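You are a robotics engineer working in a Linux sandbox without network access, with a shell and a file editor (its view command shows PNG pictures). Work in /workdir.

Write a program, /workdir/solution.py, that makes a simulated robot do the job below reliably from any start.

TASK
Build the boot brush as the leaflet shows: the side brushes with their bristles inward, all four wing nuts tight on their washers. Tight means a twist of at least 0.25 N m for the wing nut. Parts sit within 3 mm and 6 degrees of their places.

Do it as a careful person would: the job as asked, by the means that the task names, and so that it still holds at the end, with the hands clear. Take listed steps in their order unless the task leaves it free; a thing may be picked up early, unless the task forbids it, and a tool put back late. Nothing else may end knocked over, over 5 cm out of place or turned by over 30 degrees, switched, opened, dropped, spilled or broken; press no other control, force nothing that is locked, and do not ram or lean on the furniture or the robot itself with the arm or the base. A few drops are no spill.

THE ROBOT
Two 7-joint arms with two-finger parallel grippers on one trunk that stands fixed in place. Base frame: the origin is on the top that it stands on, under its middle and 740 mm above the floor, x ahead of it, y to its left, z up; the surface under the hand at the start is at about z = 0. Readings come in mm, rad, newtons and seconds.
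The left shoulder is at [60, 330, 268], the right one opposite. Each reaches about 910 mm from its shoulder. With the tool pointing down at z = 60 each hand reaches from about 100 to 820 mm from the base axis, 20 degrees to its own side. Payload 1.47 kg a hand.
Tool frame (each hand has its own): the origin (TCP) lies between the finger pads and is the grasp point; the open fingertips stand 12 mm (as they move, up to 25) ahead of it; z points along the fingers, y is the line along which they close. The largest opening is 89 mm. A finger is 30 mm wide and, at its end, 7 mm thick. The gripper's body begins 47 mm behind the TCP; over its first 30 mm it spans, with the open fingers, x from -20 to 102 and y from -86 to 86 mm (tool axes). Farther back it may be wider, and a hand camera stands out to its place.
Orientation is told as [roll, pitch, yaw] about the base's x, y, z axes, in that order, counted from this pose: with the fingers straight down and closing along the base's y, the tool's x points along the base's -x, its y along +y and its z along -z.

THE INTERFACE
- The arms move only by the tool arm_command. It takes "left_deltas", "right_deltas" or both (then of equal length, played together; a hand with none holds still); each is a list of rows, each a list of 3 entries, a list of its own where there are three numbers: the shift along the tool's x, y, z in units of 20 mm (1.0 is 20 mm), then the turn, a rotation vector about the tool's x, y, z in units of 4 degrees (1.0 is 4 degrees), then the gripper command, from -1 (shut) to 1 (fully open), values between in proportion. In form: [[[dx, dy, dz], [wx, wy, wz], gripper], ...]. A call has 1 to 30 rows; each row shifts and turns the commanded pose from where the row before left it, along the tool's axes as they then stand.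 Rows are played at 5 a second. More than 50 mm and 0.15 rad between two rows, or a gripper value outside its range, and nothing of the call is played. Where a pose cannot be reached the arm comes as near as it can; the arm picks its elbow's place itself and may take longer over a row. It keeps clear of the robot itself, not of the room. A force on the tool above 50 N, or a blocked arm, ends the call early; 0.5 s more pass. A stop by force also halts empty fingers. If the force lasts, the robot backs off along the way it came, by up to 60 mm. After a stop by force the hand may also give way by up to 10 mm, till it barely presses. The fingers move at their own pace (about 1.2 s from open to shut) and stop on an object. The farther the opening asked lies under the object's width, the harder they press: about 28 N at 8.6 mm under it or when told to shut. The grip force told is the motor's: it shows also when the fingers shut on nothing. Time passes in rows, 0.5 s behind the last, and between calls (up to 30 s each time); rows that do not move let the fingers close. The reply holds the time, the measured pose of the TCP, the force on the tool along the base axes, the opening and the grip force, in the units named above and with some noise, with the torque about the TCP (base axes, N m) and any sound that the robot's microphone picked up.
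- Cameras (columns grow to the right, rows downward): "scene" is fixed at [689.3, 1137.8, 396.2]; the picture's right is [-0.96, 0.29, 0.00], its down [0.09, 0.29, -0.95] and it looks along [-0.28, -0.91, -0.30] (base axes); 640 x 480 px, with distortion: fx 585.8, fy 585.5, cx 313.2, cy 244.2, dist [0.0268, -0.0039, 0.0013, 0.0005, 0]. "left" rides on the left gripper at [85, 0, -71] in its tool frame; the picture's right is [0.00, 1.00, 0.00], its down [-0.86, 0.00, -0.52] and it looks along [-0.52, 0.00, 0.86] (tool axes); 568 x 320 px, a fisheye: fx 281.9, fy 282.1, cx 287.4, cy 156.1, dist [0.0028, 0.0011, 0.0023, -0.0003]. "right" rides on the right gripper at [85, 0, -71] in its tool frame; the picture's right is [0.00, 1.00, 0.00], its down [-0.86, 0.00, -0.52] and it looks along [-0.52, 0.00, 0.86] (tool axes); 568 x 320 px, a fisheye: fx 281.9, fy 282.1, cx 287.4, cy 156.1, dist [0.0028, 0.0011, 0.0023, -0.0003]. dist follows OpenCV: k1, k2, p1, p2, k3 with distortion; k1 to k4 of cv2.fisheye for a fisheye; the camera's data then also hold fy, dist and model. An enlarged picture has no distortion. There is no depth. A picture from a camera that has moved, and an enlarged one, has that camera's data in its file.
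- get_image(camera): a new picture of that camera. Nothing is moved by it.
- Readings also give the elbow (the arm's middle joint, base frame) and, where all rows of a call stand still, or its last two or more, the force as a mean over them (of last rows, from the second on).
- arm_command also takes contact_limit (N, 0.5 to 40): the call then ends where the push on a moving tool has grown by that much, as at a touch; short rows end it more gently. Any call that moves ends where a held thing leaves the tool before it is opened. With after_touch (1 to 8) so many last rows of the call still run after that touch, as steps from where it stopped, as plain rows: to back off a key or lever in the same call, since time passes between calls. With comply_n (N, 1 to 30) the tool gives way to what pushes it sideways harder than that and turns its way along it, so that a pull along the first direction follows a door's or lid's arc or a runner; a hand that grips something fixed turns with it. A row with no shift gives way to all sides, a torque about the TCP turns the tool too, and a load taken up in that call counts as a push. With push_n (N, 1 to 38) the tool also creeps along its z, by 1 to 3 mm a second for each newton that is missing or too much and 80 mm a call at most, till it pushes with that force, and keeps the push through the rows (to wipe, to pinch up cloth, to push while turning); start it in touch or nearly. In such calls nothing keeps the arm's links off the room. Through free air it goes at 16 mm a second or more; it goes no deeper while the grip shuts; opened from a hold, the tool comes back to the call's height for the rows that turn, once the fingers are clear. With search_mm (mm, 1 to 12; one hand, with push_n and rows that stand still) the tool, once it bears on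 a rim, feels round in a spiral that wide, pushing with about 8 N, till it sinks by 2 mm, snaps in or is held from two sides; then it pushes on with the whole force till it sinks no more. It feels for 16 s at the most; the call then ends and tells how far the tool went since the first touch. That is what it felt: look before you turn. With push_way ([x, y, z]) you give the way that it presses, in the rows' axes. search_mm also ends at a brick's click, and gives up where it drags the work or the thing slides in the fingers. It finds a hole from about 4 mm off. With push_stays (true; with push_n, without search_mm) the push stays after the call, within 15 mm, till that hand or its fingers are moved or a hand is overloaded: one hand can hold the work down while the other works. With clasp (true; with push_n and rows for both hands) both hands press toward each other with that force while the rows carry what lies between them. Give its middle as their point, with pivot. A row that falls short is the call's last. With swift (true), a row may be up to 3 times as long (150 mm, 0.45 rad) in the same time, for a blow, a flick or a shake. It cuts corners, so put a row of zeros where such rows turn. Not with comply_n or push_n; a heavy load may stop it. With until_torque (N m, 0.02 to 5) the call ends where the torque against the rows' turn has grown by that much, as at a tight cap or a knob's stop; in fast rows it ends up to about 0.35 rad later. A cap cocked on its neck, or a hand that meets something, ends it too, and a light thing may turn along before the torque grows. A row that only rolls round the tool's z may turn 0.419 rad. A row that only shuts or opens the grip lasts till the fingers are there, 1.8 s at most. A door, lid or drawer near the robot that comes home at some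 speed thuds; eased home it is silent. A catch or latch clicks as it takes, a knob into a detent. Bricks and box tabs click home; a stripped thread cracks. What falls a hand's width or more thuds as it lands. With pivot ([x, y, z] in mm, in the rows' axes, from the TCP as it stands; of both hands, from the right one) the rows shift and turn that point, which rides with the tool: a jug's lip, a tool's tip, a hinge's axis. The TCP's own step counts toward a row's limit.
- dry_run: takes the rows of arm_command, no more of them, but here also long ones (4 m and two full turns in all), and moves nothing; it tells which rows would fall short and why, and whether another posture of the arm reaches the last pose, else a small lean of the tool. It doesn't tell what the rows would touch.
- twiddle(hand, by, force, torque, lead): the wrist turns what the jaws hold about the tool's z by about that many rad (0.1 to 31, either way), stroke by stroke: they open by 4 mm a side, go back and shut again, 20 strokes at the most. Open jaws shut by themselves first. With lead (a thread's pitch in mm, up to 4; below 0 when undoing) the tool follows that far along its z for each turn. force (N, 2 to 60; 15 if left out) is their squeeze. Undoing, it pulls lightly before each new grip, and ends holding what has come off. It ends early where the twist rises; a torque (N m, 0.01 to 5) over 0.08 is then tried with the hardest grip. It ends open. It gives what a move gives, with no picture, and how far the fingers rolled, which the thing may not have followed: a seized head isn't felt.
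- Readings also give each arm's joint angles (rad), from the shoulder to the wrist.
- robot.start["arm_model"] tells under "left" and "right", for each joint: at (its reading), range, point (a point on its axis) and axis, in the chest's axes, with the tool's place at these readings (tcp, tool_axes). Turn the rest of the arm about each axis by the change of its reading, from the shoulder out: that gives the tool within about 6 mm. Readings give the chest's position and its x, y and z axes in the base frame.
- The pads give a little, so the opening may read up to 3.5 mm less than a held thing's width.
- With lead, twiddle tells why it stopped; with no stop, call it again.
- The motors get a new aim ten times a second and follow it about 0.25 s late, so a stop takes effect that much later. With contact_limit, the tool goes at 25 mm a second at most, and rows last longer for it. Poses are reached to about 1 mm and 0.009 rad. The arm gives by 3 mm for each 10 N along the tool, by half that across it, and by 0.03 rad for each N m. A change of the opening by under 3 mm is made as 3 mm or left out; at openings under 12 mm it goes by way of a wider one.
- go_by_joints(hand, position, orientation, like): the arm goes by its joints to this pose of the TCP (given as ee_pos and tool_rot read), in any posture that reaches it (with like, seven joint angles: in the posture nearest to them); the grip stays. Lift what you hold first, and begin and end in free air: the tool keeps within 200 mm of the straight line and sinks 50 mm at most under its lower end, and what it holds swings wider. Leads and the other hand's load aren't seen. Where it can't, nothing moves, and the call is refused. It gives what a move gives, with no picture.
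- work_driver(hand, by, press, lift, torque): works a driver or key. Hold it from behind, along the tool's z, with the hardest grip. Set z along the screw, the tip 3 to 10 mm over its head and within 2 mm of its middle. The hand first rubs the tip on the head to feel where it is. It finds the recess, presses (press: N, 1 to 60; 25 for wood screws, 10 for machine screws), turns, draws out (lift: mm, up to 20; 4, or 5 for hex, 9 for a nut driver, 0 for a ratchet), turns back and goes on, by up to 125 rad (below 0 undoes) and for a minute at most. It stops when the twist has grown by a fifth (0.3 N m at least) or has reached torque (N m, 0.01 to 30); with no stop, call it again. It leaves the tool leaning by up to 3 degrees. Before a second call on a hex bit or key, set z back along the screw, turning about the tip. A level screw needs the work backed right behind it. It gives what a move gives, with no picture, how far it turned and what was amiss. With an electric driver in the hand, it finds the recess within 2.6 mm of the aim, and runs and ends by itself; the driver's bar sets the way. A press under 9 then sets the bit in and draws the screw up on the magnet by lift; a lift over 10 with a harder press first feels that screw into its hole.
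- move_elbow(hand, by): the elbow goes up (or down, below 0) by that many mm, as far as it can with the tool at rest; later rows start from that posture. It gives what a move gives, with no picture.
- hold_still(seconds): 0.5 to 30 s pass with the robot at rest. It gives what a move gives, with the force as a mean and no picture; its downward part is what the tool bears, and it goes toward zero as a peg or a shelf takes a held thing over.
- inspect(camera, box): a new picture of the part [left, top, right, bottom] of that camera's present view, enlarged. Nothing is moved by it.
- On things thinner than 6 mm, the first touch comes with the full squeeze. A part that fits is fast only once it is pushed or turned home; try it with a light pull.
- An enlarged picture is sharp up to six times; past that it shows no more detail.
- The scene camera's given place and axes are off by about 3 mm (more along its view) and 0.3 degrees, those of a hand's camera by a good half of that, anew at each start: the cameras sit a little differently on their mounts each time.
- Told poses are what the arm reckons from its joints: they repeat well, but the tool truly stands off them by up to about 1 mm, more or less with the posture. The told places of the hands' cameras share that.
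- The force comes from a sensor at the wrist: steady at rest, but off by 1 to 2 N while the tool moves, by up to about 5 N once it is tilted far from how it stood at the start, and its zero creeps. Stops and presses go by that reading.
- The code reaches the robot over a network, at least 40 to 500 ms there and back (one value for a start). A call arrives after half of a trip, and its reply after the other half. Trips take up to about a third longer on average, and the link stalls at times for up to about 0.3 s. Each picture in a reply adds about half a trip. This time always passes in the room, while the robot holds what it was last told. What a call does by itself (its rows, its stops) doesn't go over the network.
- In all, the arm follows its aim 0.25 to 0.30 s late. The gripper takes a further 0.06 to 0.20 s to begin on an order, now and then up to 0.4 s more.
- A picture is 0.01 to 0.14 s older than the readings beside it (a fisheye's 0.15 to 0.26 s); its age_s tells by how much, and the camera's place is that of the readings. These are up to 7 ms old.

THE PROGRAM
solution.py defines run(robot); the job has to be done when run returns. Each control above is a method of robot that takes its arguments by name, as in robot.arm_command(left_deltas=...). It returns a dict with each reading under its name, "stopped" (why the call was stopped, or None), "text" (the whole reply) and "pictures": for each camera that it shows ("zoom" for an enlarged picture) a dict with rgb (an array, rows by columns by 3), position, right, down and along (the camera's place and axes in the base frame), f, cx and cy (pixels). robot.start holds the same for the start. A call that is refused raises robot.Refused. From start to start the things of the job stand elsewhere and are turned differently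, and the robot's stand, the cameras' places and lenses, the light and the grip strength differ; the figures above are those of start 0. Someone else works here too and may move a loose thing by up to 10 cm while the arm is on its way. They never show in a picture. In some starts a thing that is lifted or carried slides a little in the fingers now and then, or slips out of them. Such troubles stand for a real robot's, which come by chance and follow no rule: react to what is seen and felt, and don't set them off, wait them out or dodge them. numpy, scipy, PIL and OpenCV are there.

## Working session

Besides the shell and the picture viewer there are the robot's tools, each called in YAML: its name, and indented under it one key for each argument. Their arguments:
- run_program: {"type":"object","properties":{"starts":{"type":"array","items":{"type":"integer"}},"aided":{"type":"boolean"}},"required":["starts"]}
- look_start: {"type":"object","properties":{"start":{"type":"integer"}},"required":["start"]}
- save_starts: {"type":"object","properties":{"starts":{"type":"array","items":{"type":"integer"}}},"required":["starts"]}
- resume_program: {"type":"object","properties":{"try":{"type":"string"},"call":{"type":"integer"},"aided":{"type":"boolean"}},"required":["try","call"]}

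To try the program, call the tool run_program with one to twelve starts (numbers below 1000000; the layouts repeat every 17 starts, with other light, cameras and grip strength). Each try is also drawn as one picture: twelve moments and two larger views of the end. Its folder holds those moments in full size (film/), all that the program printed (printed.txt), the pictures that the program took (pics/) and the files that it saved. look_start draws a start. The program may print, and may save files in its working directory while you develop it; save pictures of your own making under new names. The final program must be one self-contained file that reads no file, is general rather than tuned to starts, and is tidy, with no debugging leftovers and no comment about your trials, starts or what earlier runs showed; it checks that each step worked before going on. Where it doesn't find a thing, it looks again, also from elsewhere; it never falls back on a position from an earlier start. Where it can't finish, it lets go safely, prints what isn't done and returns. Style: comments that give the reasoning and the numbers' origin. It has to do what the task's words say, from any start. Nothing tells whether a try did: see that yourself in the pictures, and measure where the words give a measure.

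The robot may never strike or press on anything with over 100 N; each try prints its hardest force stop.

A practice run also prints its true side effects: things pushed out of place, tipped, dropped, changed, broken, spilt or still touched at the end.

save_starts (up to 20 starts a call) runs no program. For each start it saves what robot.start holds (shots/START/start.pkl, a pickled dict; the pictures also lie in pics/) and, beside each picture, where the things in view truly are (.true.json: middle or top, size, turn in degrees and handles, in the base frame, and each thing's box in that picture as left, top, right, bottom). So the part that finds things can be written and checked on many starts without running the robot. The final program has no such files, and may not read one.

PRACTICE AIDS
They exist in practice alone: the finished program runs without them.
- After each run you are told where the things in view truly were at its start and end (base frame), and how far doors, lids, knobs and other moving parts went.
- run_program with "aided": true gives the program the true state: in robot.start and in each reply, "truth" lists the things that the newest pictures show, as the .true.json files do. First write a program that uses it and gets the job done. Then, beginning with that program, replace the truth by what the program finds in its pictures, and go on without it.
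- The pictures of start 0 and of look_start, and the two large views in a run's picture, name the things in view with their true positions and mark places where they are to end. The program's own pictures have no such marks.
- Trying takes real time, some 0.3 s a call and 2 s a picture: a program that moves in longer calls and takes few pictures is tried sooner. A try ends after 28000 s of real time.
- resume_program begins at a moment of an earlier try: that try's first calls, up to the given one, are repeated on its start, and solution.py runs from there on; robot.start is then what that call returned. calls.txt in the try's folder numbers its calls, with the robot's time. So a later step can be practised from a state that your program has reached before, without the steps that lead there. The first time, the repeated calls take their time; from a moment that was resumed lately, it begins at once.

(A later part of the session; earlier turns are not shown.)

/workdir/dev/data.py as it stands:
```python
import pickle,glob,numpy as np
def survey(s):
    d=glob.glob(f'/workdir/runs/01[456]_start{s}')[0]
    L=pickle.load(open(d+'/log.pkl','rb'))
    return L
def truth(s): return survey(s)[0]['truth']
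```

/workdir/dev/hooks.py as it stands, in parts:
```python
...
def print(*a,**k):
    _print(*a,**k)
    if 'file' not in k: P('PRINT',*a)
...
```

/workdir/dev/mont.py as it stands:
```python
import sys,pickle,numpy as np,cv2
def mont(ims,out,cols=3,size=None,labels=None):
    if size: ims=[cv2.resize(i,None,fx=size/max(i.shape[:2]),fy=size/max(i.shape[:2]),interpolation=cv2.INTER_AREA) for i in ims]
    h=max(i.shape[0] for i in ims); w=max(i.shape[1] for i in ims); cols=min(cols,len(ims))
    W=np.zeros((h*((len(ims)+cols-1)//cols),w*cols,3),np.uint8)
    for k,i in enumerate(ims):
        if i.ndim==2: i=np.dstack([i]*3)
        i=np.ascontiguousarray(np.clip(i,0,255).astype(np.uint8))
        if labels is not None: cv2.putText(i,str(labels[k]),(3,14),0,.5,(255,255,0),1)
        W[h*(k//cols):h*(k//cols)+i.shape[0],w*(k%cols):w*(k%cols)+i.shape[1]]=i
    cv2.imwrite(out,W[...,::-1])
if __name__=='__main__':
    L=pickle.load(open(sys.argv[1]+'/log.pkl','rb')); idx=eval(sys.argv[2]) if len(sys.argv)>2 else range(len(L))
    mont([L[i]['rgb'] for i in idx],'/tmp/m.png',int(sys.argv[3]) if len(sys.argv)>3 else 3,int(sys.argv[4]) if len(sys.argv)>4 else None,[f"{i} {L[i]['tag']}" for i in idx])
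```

```bash
cd /workdir; cat dev/src/p5_plan.py; cat dev/src/p5x_rescue.py
```

```text
# --------------------------------------------------------------------------
# Choosing a grasp
# --------------------------------------------------------------------------

SPACER_AT, SIDE_AT, WASHER_AT, NUT_AT = 22.0, 58.0, 108.0, 116.0      # the stack on a stud: heights of the undersides

# The leaflet's steps, each with the seats of its parts in the base's frame.
STEPS = ((SOLE, [upright(s * SOLE_AT, 0, PLATE_TOP, 90) for s in (-1, 1)]),
         (SCRAPER, [upright(s * SCRAPER_AT, 0, PLATE_TOP, 90) for s in (-1, 1)]),
         (SPACER, [upright(x, y, SPACER_AT) for x, y in STUDS]),
         (SIDE, [upright(0, -STUD_ACROSS, SIDE_AT), upright(0, STUD_ACROSS, SIDE_AT, 180)]),
         (WASHER, [upright(x, y, WASHER_AT) for x, y in STUDS]),
         (NUT, [upright(x, y, NUT_AT) for x, y in STUDS]))

PICK_ROOM, RELEASE_ROOM = 12.0, 6.0                      # the opening over the part's width
LOOK_ABOVE = 100.0      # this far above its grasp, the camera has a part and its neighbours in view
HOVER = 45.0            # a held part this far above the pins or studs leaves them in view
PALM = 46.0             # behind the TCP

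# A fallen part is taken with the hand at one of these two tilts and set down at the other, by its pitch.
# That leaves it well inside the angle from which it rights itself.  Beyond -39 the camera meets the table.
SWINGS = {90: (-39, 39), 123: (-39, 55)}

Grasp = namedtuple("Grasp", "tool width tilt cost")      # the tool's pose in the part's frame
Stop = namedtuple("Stop", "grasp target turn tool worth")           # where the hand takes or leaves a part


def grasp_across(width, lowest, tilt=0, along=0, across=0, cost=0, yaw=0):
    """A grasp that closes along the part's y.

    lowest: the height of the fingertips' lower corner; along: their shift toward the camera's side.
    """
    sin, cos = np.sin(np.radians(tilt)), np.cos(np.radians(tilt))
    position = np.array([-along, across, lowest + 15 * abs(sin)]) + fingertip(width) * np.array([sin, 0, cos])
    return Grasp(upright(0, 0, 0, yaw) @ hand_pose(position, 0, tilt), width, tilt, cost + abs(tilt) / 8)


@lru_cache(maxsize=None)
def grasps(kind):
    """The ways to hold a part, which their cost ranks.

    A tilt of the hand reaches farther out or nearer to the robot, or lifts the camera over the studs.
    """
    if kind is SOLE:                                     # by its tufts, with the fingertips above the plate's edge
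        return [grasp_across(48, 24, tilt, along, cost=abs(along) / 8) for tilt in (0, 15, -15) for along in (0, -15, 15)]
    if kind is SCRAPER:                                  # by its blade
        return [grasp_across(6, lowest, tilt, along, cost=abs(along) / 8 + lowest / 10)
                for lowest in (16, 24) for tilt in (0, 12, 25, -12) for along in (0, -20, 25)]
    if kind is SIDE:                                     # over block and bristles, off the middle so that one end is in view
        return [grasp_across(55, lowest, tilt, 25, across, lowest / 10, yaw)
                for lowest in (15, 25) for tilt in (0, 15, -15, 27) for across, yaw in ((14.5, 0), (-14.5, 180))]
    if kind is SPACER:                                   # by its top, as the stud comes up between the fingers
        return [grasp_across(20, 24)] + [grasp_across(20, 20, tilt, cost=8) for tilt in (15, -15)]
    if kind.pitch:                                       # the first two lean toward its top; the others can only move it
        ways = [grasp_across(kind.width, 0, tilt, 4.5 * np.sign(tilt), yaw=180 * (tilt < 0)) for tilt in SWINGS[kind.pitch]]
        for yaw in (0, 90, 180, 270):
            width = np.ptp(kind.corners[:, 0]) if yaw % 180 else kind.width
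            ways += [grasp_across(width, 0.5, tilt, along, cost=30 + yaw % 180 / 20, yaw=yaw)
                     for tilt, along in ((0, 0), (0, 9), (0, -9), (20, 6), (-20, -6))]
        return ways
    # A nut goes by its hub, with the wings between the fingers.  Tilted pads reach down to so low a part by one corner.
    width = 24 if kind is WASHER else 18
    ways = [grasp_across(width, 2.5)] + [grasp_across(width, 1.5, tilt, 9 * np.sign(tilt), cost=0.6 * abs(tilt))
                                         for tilt in (15, -15, 25, -25)]
    if kind is NUT:                                      # by the tips of its wings, where the hand only fits in crosswise
        ways += [grasp_across(39.4, 2.5, tilt, cost=25, yaw=90) for tilt in (0, 15, -15)]
    return ways


def screws_on(grasp):
    """Whether the hand can turn a nut down as it holds it: upright, by the hub."""
    return grasp is grasps(NUT)[0]


def lookout(tool, grasp):
    """Where the hand looks at a part before it takes it with the tool at this pose."""
    return hand_pose(tool[:3, 3] + (0, 0, LOOK_ABOVE), heading(tool), np.clip(grasp.tilt, -25, 25))


def turns(kind):
    """The turns about z that make no difference to a part on the table."""
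    return np.arange(0, 360, kind.symmetry or 15)


def release_height(kind, grasp, seat):
    """The height of the part's underside when it is let go: a spacer slides the last bit by itself."""
    palm = carry(grasp.tool, [(x, 0, -PALM) for x in (-22, 22)])[:, 2].min()
    return max(seat[2, 3], STUD_TOP + 6 - palm) if kind is SPACER else seat[2, 3]


def worth(arm, tool, room):
    """Ranks a pose of the hand: by its clearance up to 10 mm, then by how easy it is for the arm."""
    stretch = arm.stretch(tool)
    strain = max(stretch - 590, 0) / 20 + max(160 - stretch, 0) / 3
    return min(room, 10) - strain - ((arm.wind(tool) - 180) / 150) ** 4


def picks(bench, arm, kind):
    """Every way in which the hand could take one of the loose parts."""
    for thing in bench.of_kind(kind):
        obstacles = bench.obstacles(thing.middle, thing, 330 if kind.pitch else 200)
        for grasp, turn in itertools.product(grasps(kind), turns(kind)):
            tool = thing.pose @ upright(0, 0, 0, turn) @ grasp.tool
            if arm.suits(tool) and arm.suits(lookout(tool, grasp)):
                room = clearance(tool, grasp.width + PICK_ROOM, obstacles)
                if room > 1:
                    yield Stop(grasp, thing, turn, tool, worth(arm, tool, room) + 5 * thing.score)


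def places(bench, arm, kind, seats):
    """Every way in which the hand could put a part on one of the free seats."""
    for seat in seats:
        where = bench.base.pose @ seat
        obstacles = bench.obstacles(where[:3, 3])
        wound = arm.bearing(where[:3, 3]) + FIRST_WIND - heading(where)
        for grasp in grasps(kind):
            # A nut sits any way round, like a washer.  A hand that goes on to screw it down brings it wound up.
            for turn in [wound] if screws_on(grasp) else turns(WASHER if kind is NUT else kind):
                tool = at_height(where, release_height(kind, grasp, seat)) @ upright(0, 0, 0, turn) @ grasp.tool
                if arm.suits(tool) and arm.suits(at_height(tool, TRAVEL_Z)):
                    room = clearance(tool, grasp.width + RELEASE_ROOM, obstacles)
                    if room > 0:
                        yield Stop(grasp, seat, turn, tool, worth(arm, tool, room))


def free_spots(bench, arm, count):
    """The freest spots of the table in easy reach, each with its merit."""
    def merit(spot):
        free = np.linalg.norm(low[:, :2] - spot[:2], axis=1).min(initial=150)
        return free - abs(arm.radius(spot) - LANE - 60) / 2 - 5 * max(abs(arm.bearing(spot)) - LANE_ENDS, 0)

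    obstacles = bench.obstacles(bench.base.middle, within=np.inf)
    low = obstacles[obstacles[:, 2] < 150]
    return sorted(((spot, merit(spot)) for spot in bench.spots), key=lambda pair: -pair[1])[:count]


def clearings(bench, arm, kind):
    """Ways to set a fallen part down: on free spots where the hand can swing it upright."""
    def fits(tool):
        return arm.suits(tool) and clearance(tool, kind.width + PICK_ROOM, obstacles) > 10

    swinging, moving = grasps(kind)[:2], grasps(kind)[2:]
    for spot, merit in free_spots(bench, arm, 8):
        obstacles = bench.obstacles(spot, within=330)
        for yaw, (grasp, other) in itertools.product(range(0, 360, 20), (swinging, swinging[::-1])):
            where = upright(*spot, yaw)
            taken, swung = where @ grasp.tool, where @ upright(0, 0, 0, 180) @ other.tool
            if fits(taken) and fits(swung):
                value = min(worth(arm, taken, 10), worth(arm, swung, 10)) + merit / 50
                yield Stop(grasp, spot, yaw, swung, value)
                yield from (Stop(way, spot, yaw, where @ way.tool, value + worth(arm, where @ way.tool, 0))
                            for way in moving if arm.suits(where @ way.tool))


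def best_pair(starts, ends):
    """The best pick and place with the same grasp, or None."""
    pairs = []
    for grasp in {id(pick.grasp): pick.grasp for pick in starts}.values():
        pick, place = (max((stop for stop in stops if stop.grasp is grasp), key=lambda stop: stop.worth, default=None)
                       for stops in (starts, ends))
        if place:
            pairs.append((pick, place))
    return max(pairs, key=lambda pair: pair[0].worth + pair[1].worth - pair[0].grasp.cost, default=None)


# --------------------------------------------------------------------------
# Choosing how to pick a stray up and how to set it down
# --------------------------------------------------------------------------

STRAY_ROOM = 14.0       # the opening over a stray's width, as its pose is known to 3 mm only
RUN_IN = 50.0           # the last stretch to a stray, and the first away from it, goes along the fingers

# The ways in which the hand may lean to set a stray down: up to 60 degrees, beyond which the wrist gets too low.
# A part on its side is then left 30 degrees from upright, from where it rights itself; one on its head takes two goes.
LEANS = np.array([upright(0, 0, 0, way) @ pose(turn=(lean, 0, 0)) @ upright(0, 0, 0, -way) @ DOWN
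                  for lean in range(0, 61, 5) for way in range(0, 360, 30)])


def pinch(points, x, depth):
    """Where pads at x close on a part, given by points in the tool's axes, when they reach that far past its top.

    Returns the TCP, the width, and how far behind the fingertips the pads bear; None if they would not hold it.
    """
    strip = points[np.abs(points[:, 0] - x) < 15]
    tip = strip[:, 2].min() + depth
    between = strip[strip[:, 2] < tip + 3]
    low, high = between[:, 1].min(), between[:, 1].max()
    one, other = (between[np.abs(between[:, 1] - side) < 0.7][:, ::2] for side in (low, high))
    first, last = np.maximum(one.min(0), other.min(0)), np.minimum(one.max(0), other.max(0))
    if (last - first).min() < -1 or tip - first[1] < 5 or high - low < 5:
        return None
    return (x, (low + high) / 2, tip - fingertip(high - low)), high - low, tip - first[1]


def setting_down(kind, tool, width):
    """For a grasp: the hand's pose over the origin that leaves the part most upright and lowest, and a cost for what lacks."""
    part, ups = Thing(kind, inverse(tool)), LEANS[:, 2, :3]
    floor = (carry(part.pose, kind.corners) @ ups.T).min(0)
    lowest = (hand_shape(round(width + RELEASE_ROOM)).corners @ ups.T).min(0)
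    tilt = np.degrees(np.arccos(np.clip(ups @ part.pose[:3, 2], -1, 1)))
    if kind in (SIDE, SPACER, WASHER):                   # the same either way up
        tilt = np.minimum(tilt, 180 - tilt)
    cost = np.where(lowest > floor + 0.5, (tilt + ups @ part.middle - floor) / 2 + 6 * ups[:, 2], np.inf)
    best = np.argmin(cost)
    return upright(*-carry(LEANS[best], part.middle)[:2], -floor[best]) @ LEANS[best], cost[best]


def stray_grasps(stray):
    """The ways to close the fingers on two opposite sides of a stray from above."""
    kind, points = stray.kind, facets(stray.kind)[0]
    large = kind.radius > 50
    closings = [(0, 0, turn) for turn in range(0, 180, 180 if large else 90 if kind is NUT else 30)]
    if kind is not NUT:                                  # on its top and underside; a nut's wings would tip it over
        closings.append((90, 0, 0))
    for closing, swing, flip in itertools.product(closings, range(0, 360, 15), (0, 180)):
        axes = pose(turn=closing) @ pose(turn=(0, swing, 0)) @ pose(turn=(0, 0, flip))
        lean = lean_of(stray.pose @ axes)
        if lean > 50 or (large and abs(axes[0, 2]) > 0.55):           # a long part must not hang down to the studs
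            continue
        local = carry(inverse(axes), points)
        for along, depth in itertools.product((0, -15, 15, -30, 30) if large else (0, -8, 8), range(7, 32, 3)):
            held = pinch(local, local[:, 0].mean() + along, depth)
            if held:
                position, width, bite = held
                tool = axes @ pose(position)
                cost = setting_down(kind, tool, width)[1] + lean / 8 + abs(along) / 6 + max(16 - bite, 0) / 2
                yield Grasp(tool, width, 0, cost)


def stray_picks(bench, arm, stray):
    """The grasps of a stray for which the hand has room on its way in and out, the best first."""
    obstacles = bench.obstacles(stray.middle, within=330)
    own = carry(stray.pose, facets(stray.kind)[0])
    for grasp in sorted(stray_grasps(stray), key=lambda grasp: grasp.cost):
        tool, opening = stray.pose @ grasp.tool, grasp.width + STRAY_ROOM
        # The fingertips feel their way in, so they may meet what the stray lies on a little early.
        near, before = drawn_back(tool, 3), drawn_back(tool, RUN_IN)
        way = [near, drawn_back(tool, RUN_IN / 2), before, raised(before, 40), raised(tool, 30)]
        lowest = min(carry(near, hand_shape(round(gap)).corners)[:, 2].min() for gap in (grasp.width, opening))
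        if (grasp.cost < np.inf and lowest > 1 and arm.suits(tool) and arm.suits(before)
                and clearance(tool, grasp.width + 3, own) > 0 and all(clearance(step, opening, obstacles) > 1 for step in way)):
            yield Stop(grasp, stray, 0, tool, worth(arm, tool, clearance(near, opening, obstacles)))


def stray_places(bench, arm, starts):
    """For each pick of a stray, a few ways to set it down where it has room to topple."""
    def ways(kind, grasp):
        over_origin = setting_down(kind, grasp.tool, grasp.width)[0]
        for (spot, merit, obstacles), yaw in itertools.product(spots, range(0, 360, 20)):
            tool = upright(*spot, yaw) @ over_origin
            way = tool, drawn_back(tool, RUN_IN)
            if (all(map(arm.suits, way)) and Thing(kind, tool @ inverse(grasp.tool)).gap(obstacles).min(initial=99) > 25
                    and all(clearance(step, grasp.width + STRAY_ROOM, obstacles) > 10 for step in way)):
                yield Stop(grasp, spot, yaw, tool, worth(arm, tool, 10) + merit / 50)

    spots = [(spot, merit, bench.obstacles(spot, within=330)) for spot, merit in free_spots(bench, arm, 25)]
    return [way for pick in starts for way in itertools.islice(ways(pick.target.kind, pick.grasp), 12)]
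```

```bash
cd /workdir; cat > /tmp/mont131.py <<'E'
import glob,json,cv2,numpy as np,sys
r=sys.argv[1]; lo,hi=int(sys.argv[2]),int(sys.argv[3])
F=sorted(glob.glob(f'/workdir/runs/{r}/pics/*_zoom.png'),key=lambda f:int(f.split('/')[-1].split('_')[0]))
calls=[l.split() for l in open(f'/workdir/runs/{r}/calls.txt') if 'inspect' in l]
T=[]
for k,(f,c) in enumerate(zip(F,calls)):
    if lo<=int(c[0])<=hi:
        p=json.load(open(f[:-3]+'json')); im=cv2.resize(cv2.imread(f),(320,320),interpolation=cv2.INTER_AREA)
        cv2.putText(im,f"{k} c{c[0]} {np.round(p['position']).astype(int)}",(3,14),0,0.45,(0,255,255),1); T.append(im)
T=T[:20]
while len(T)%5: T.append(np.zeros_like(T[0]))
cv2.imwrite('/tmp/m.png',np.vstack([np.hstack(T[i:i+5]) for i in range(0,len(T),5)]))
print(len(F),len(calls))
E
python3 /tmp/mont131.py 044_start131 990 1130
```

```text
285 285
```

View /tmp/m.png

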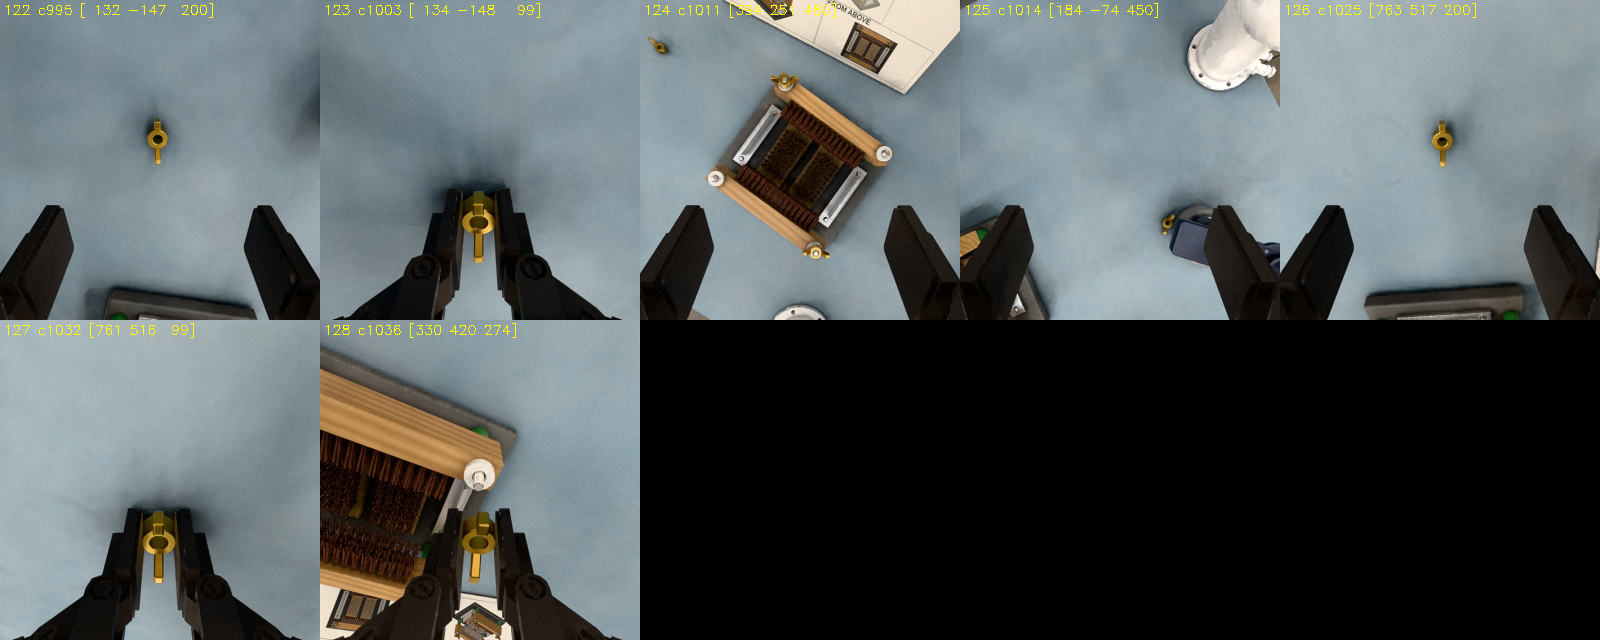

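```bash
cd /workdir; python3 /tmp/mont131.py 044_start131 1130 1260; sed -n 1128,1260p runs/044_start131/calls.txt | awk '{printf "%s:%s:%s ",$1,$2,substr($4,1,3)}'
```

```text
285 285
1128:2004.5:arm 1129:2005.8:arm 1130:2006.6:arm 1131:2007.8:arm 1132:2008.7:arm 1133:2009.9:arm 1134:2010.8:arm 1135:2012.0:arm 1136:2012.8:arm 1137:2014.1:arm 1138:2014.9:arm 1139:2016.2:arm 1140:2017.0:arm 1141:2018.3:arm 1142:2019.1:arm 1143:2020.3:arm 1144:2021.2:arm 1145:2022.4:arm 1146:2023.3:arm 1147:2024.5:arm 1148:2025.3:arm 1149:2026.6:arm 1150:2027.4:arm 1151:2028.7:arm 1152:2029.5:arm 1153:2030.8:arm 1154:2031.6:arm 1155:2032.8:arm 1156:2033.7:arm 1157:2034.9:arm 1158:2035.8:arm 1159:2037.0:arm 1160:2037.8:arm 1161:2039.1:arm 1162:2039.9:arm 1163:2041.1:arm 1164:2042.0:arm 1165:2043.2:arm 1166:2044.1:arm 1167:2045.3:arm 1168:2046.1:arm 1169:2047.4:arm 1170:2048.2:arm 1171:2049.5:arm 1172:2050.3:arm 1173:2051.5:arm 1174:2053.0:arm 1175:2054.8:arm 1176:2056.5:arm 1177:2056.6:ins 1178:2057.7:dry 1179:2057.8:dry 1180:2057.9:dry 1181:2058.0:dry 1182:2058.1:dry 1183:2058.2:dry 1184:2058.3:dry 1185:2058.4:dry 1186:2058.6:dry 1187:2058.7:dry 1188:2058.8:dry 1189:2058.9:dry 1190:2059.0:dry 1191:2059.1:dry 1192:2059.2:dry 1193:2059.3:dry 1194:2059.4:dry 1195:2065.8:arm 1196:2069.8:arm 1197:2069.9:ins 1198:2072.9:arm 1199:2075.9:arm 1200:2077.5:hol 1201:2078.8:arm 1202:2080.6:arm 1203:2082.0:arm 1204:2082.1:dry 1205:2087.0:arm 1206:2087.1:ins 1207:2090.6:dry 1208:2094.9:arm 1209:2095.0:ins 1210:2095.6:dry 1211:2101.0:arm 1212:2101.1:ins 1213:2102.9:dry 1214:2106.7:arm 1215:2106.8:ins 1216:2112.1:dry 1217:2115.5:arm 1218:2115.6:ins 1219:2118.1:dry 1220:2121.4:arm 1221:2121.5:ins 1222:2122.3:dry 1223:2124.7:arm 1224:2124.8:ins 1225:2125.8:dry 1226:2125.9:dry 1227:2126.0:dry 1228:2126.1:dry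 1229:2126.2:dry 1230:2126.3:dry 1231:2126.4:dry 1232:2126.5:dry 1233:2126.6:dry 1234:2126.7:dry 1235:2126.8:dry 1236:2126.9:dry 1237:2127.0:dry 1238:2127.1:dry 1239:2127.2:dry 1240:2127.3:dry 1241:2127.4:dry 1242:2127.5:dry 1243:2127.6:dry 1244:2127.7:dry 1245:2127.8:dry 1246:2132.9:arm 1247:2136.8:arm 1248:2136.9:ins 1249:2139.9:arm 1250:2142.9:arm 1251:2144.5:hol 1252:2145.6:arm 1253:2147.4:arm 1254:2148.8:arm 1255:2149.0:dry 1256:2153.8:arm 1257:2153.9:ins 1258:2157.6:dry 1259:2161.9:arm 1260:2162.0:ins 
```

View /tmp/m.png

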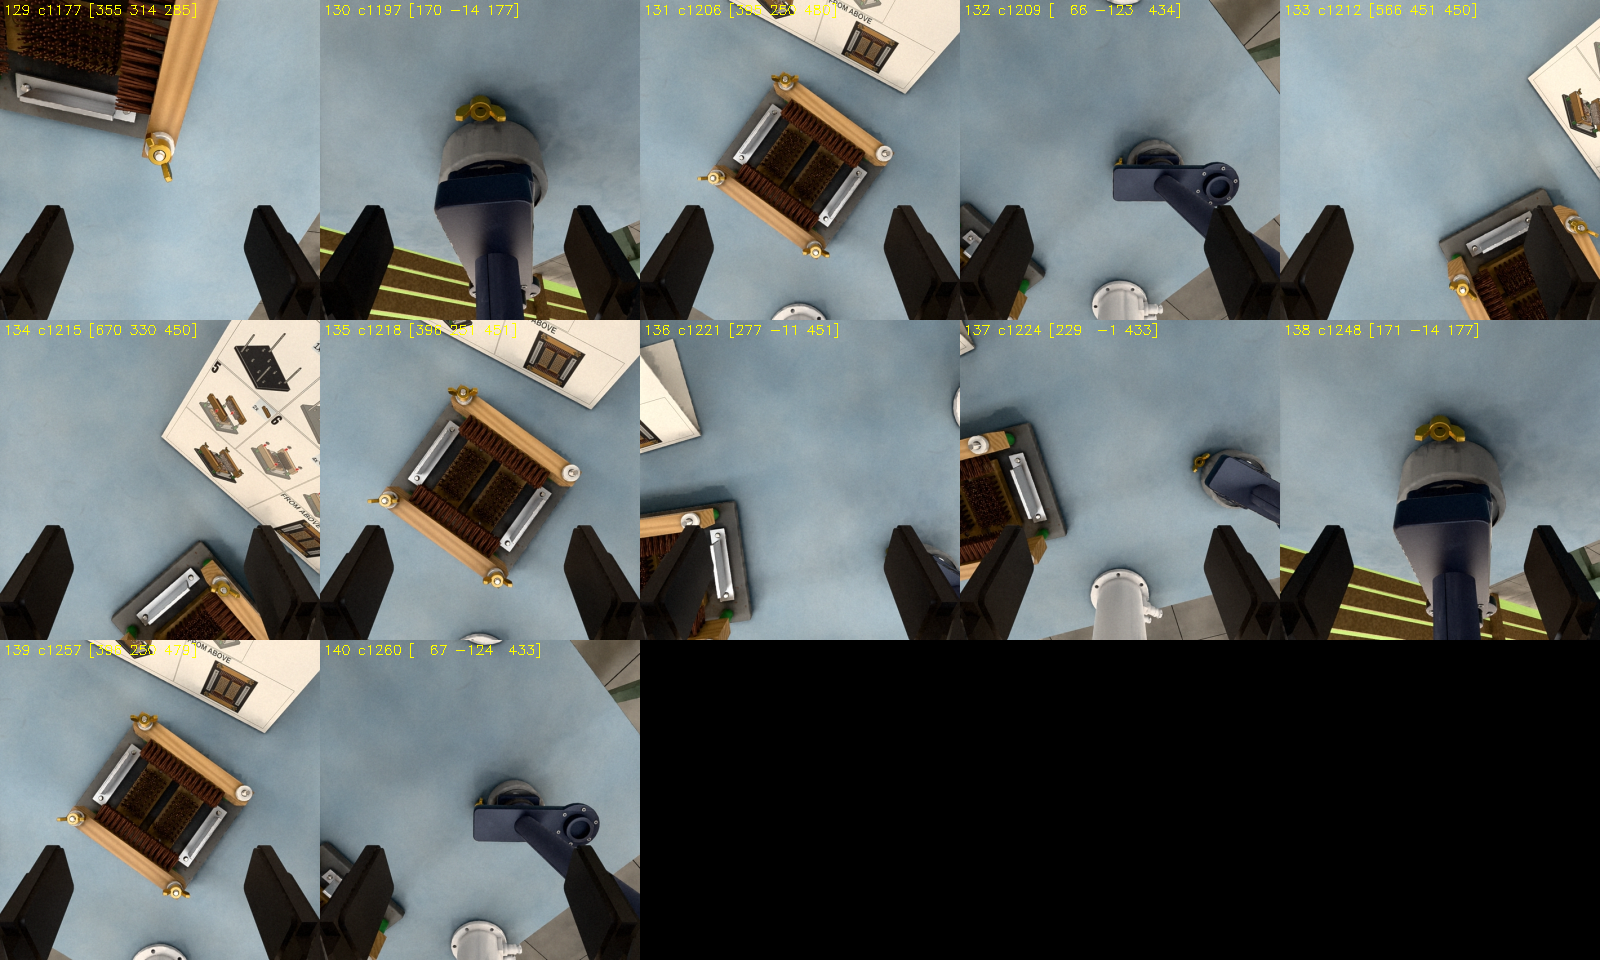

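```bash
cd /workdir; ls -t dev | head -50; cat dev/mk.sh; cat dev/x_head.py; cat dev/x_t2.py; cat dev/dv.py
```

```text
final_044.py
src_v7
rawpics.py
before_setback.py
final_041.py
src_v6
tresc2.py
x_t2.py
tstray2.py
ev.py
x_t1.py
x_head.py
hooks.py
tresc.py
src
tstray.py
drops.py
x_drop.py
final_037.py
src_v5
x_force2.py
x_repeat.py
src_v4
tins.py
x_force.py
src_v3
src_v2
src_v1
x_reach.py
tempty.py
x_fall.py
tamb.py
dv.py
crop.py
tfall.py
benches.pkl
mkbench.py
tplan.py
x_undo.py
tsurvey.py
show.py
mk.sh
cal.pkl
data.py
lib1.py
lib0.py
geo.py
mont.py
#!/bin/bash
cd /workdir; cat dev/src/p*.py dev/hooks.py $1 > solution.py; python3 -m pyflakes solution.py 2>/dev/null; python3 -m py_compile solution.py
_STARTS=[[411.5,491.4],[343.0,511.4],[419.8,474.7],[342.0,490.9],[428.5,476.7],[384.4,447.9],[425.7,453.1],[359.2,530.7],[393.0,488.8],[324.7,471.7],[374.9,519.9],[357.0,520.4],[337.5,413.5],[422.5,511.6],[337.4,438.9],[396.4,498.3],[388.7,491.1]]
def _which(s): return int(np.argmin(np.linalg.norm(np.array(_STARTS)-s.arm.robot.start['left_ee_pos'][:2],axis=1)))
def _release(s,place,rng,over):
    a=s.arm; B=s.bench; kind=s.held.kind
    entry=PIN_TOP if kind in (SOLE,SCRAPER) else STUD_TOP
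    goal=at_height(B.base.pose@place.target@upright(0,0,0,place.turn),entry+HOVER)@inverse(s.held.pose)
    path=a.route(a.aim,goal); loc=np.abs(carry(inverse(B.base.pose),[p[:3,3] for p in path]))
    above=(loc[:,0]<150)&(loc[:,1]<125); idx=np.flatnonzero(above if over else ~above) if over is not None else np.arange(len(path))
    i=int(rng.choice(idx)) if len(idx) else 2
    if i>20: a.follow(path[:i-15]); path=path[i-15:]; i=15
    path=(path+[path[-1]]*3)[:i+4]; rows=a.rows(path); a.asked=s.width+14
    for r in rows[i:]: r[2]=float(2*a.asked/FULL_OPENING-1)
    r=a.robot.arm_command(left_deltas=rows); a.read(r); a.aim=a.tool; a.grip(a.asked)
    P('DROP',kind.name,carry(inverse(B.base.pose),a.tool[:3,3]))
    s.held=None

def _truth(s,kind):
    Bi=inverse(s.bench.base.pose); return [(*carry(Bi,t['centre']).round().astype(int).tolist(),t['tilt']) for t in _TRUTH[0] or [] if kind.name in t['name']]
def _test(s,kind,over,rng):
    a=s.arm; B=s.bench; seats=dict(STEPS)[kind]; res=[kind.name]
    for _ in range(2):
        try:
            n=len(B.of_kind(kind))
            pick,place=s.choose(kind,places(B,a,kind,s.free_seats(kind,seats))); s.take(pick); s.failed=[]
            _release(s,place,rng,over); s.mishap=a.tool[:3,3]; B.upset=True; break
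        except Setback as e: P('SETBACK',kind.name,e); s.free_hand(); a.untwist(); s.review(s.mishap)
    else: return
    for _ in range(5):
        try:
            s.free_hand(); a.untwist(); B.note(s.locate_base()); s.review(s.mishap); P('TRUTH',_truth(s,kind))
            if kind.radius<50: s.search(NEAR_STATIONS,[(kind,[0]*n)])
            if len(B.of_kind(kind))>=n: res.append('OK'); break
            if B.fallen(kind): res.append('fallen'); s.stand_up(B.fallen(kind)[0].kind); continue
            r=s.recover(kind); res.append(r)
            if not r: break
        except Setback as e: res.append(str(e)[:60]); P('SETBACK',e)
    _print(res); P('RESULT',res)
_PLANS={0:[(SOLE,1),(SCRAPER,1),(SIDE,1)],1:[(SOLE,0),(SCRAPER,0),(SIDE,0)],2:[(SCRAPER,1),(SPACER,1),(SIDE,1)],
 3:[(SPACER,1)]*3,4:[(SPACER,1)]*3,5:[(SPACER,1)]*3,6:[(WASHER,1)]*3,7:[(WASHER,1)]*3,8:[(WASHER,1)]*3,9:[(NUT,1)]*3,10:[(NUT,1)]*3,11:[(NUT,1)]*3}
_insert=Job.insert; _TODO=[]; _rng=[None]; _LAST=[None]
def _ins(s,place):
    if not _rng[0]:
        w=_which(s); _rng[0]=np.random.default_rng(w+200); _TODO.extend(_PLANS[w%12]); _LAST[0]=_TODO[-1][0]
    if _TODO and _TODO[0][0] is s.held.kind:
        held=s.held; _release(s,place,_rng[0],_TODO.pop(0)[1]); s.held=held; s.arm.grip(0)
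        raise Setback(f'practice drop of a {held.kind.name}')
    _insert(s,place)
Job.insert=_ins
_wrap(Job,'review',lambda s,r,*a:P('TRUTH',[(t['name'],*carry(inverse(s.bench.base.pose),t['centre']).round().astype(int).tolist(),t['tilt']) for t in _TRUTH[0] or [] if _K[0].name in t['name']]))
_K=[None]
_wrap(Job,'recover',lambda s,r,k:print('recover',k.name,r))
_wrap(Job,'stand_up',lambda s,r,k:print('stood up',k.name))
def _b(s):
    s.survey()
    for kind,seats in STEPS:
        _K[0]=kind; s.do_step(kind,seats)
        if kind is _LAST[0]: return
Job.build=_b
SPARE_TRIES=9
import sys,glob; sys.path.insert(0,'/workdir/dev')
exec(''.join(open(f).read() for f in sorted(glob.glob('/workdir/dev/src/p*.py'))))
from data import *
from mont import mont
np.set_printoptions(precision=2,suppress=True,linewidth=170)
def mkview(p,table,mount=np.zeros(6)):
    h=p['hand']; st=p['state']; T=np.eye(4); T[:3,:3]=Rotation.from_euler('xyz',st[h+'_tool_rot']).as_matrix()@np.diag([-1,1,-1]); T[:3,3]=st[h+'_ee_pos']
    v=View(p,Thing(hand_shape(max(0,round(st[h+'_opening']))),T),table,mount); v.rgb=p['rgb']; return v
KN={'boot brush base':BASE,'sole brush':SOLE,'mud scraper':SCRAPER,'side brush':SIDE,'green spacer':SPACER,'thick washer':WASHER,'wing nut':NUT}
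def true_things(T):
    out=[]
    for t in T:
        k=KN[t['name']]; P=upright(*t['centre'][:2],t['foot_top_z'][0],t['yaw']+(90 if k in(SOLE,SCRAPER) else 0))
        if k is SIDE: P=P@upright(0,-14.5)
        out.append(Thing(k,P))
    return out
def draw(v,things,others=(),scale=1,hand=False):
    im=cv2.resize(v.rgb,None,fx=scale,fy=scale,interpolation=cv2.INTER_CUBIC).copy()
    for t in things:
        P,_,c=model_edges(t,v,[o for o in others if o is not t])
        for q in v.project(carry(t.pose,P)): cv2.circle(im,tuple(((q+.5)*scale-.5).round().astype(int)),0 if scale<2 else 1,(255,0,255),-1)
    if hand:
        m=cv2.resize(v.covered([v.hand]).astype(np.uint8),None,fx=scale,fy=scale); cv2.drawContours(im,cv2.findContours(m,cv2.RETR_LIST,cv2.CHAIN_APPROX_NONE)[0],-1,(0,255,0),1)
    return im
KINDS={k.name:k for k in(BASE,*PARTS)}|{k.name+str(i):k for i,k in enumerate(sum(FALLEN.values(),[]))}
def lv(e,mount=None):
    if 'png' in e['picture']: e['picture']['rgb']=cv2.imdecode(e['picture']['png'],1)
    v=View(e['picture'],Thing(hand_shape(int(round(e['opening'])) if e['opening']>=0 else 88),e['tool']),e['table'],e['mount'] if mount is None else mount); v.rgb=e['picture']['rgb']; v.tag=e['tag']
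    v.things=[Thing(KINDS[n],p) for n,p in e.get('things',[])]; v.held=e.get('held') and Thing(KINDS[e['held'][0]],e['tool']@e['held'][1]); return v
def loadlog(r): return pickle.load(open(f'/workdir/runs/{r}/log.pkl','rb'))
def bench_of(s):
    d=pickle.load(open('/workdir/dev/benches.pkl','rb'))[s]; B=Bench(); B.base=Thing(BASE,d['base']); B.room=d['room']; B.spots=d['spots']
    for n,p,sc in d['loose']: t=Thing(KINDS[n],p); t.score=sc; B.loose.append(t)
    return B
def tilt_of(tool): return np.degrees(np.arcsin(tool[2, 0]))
```

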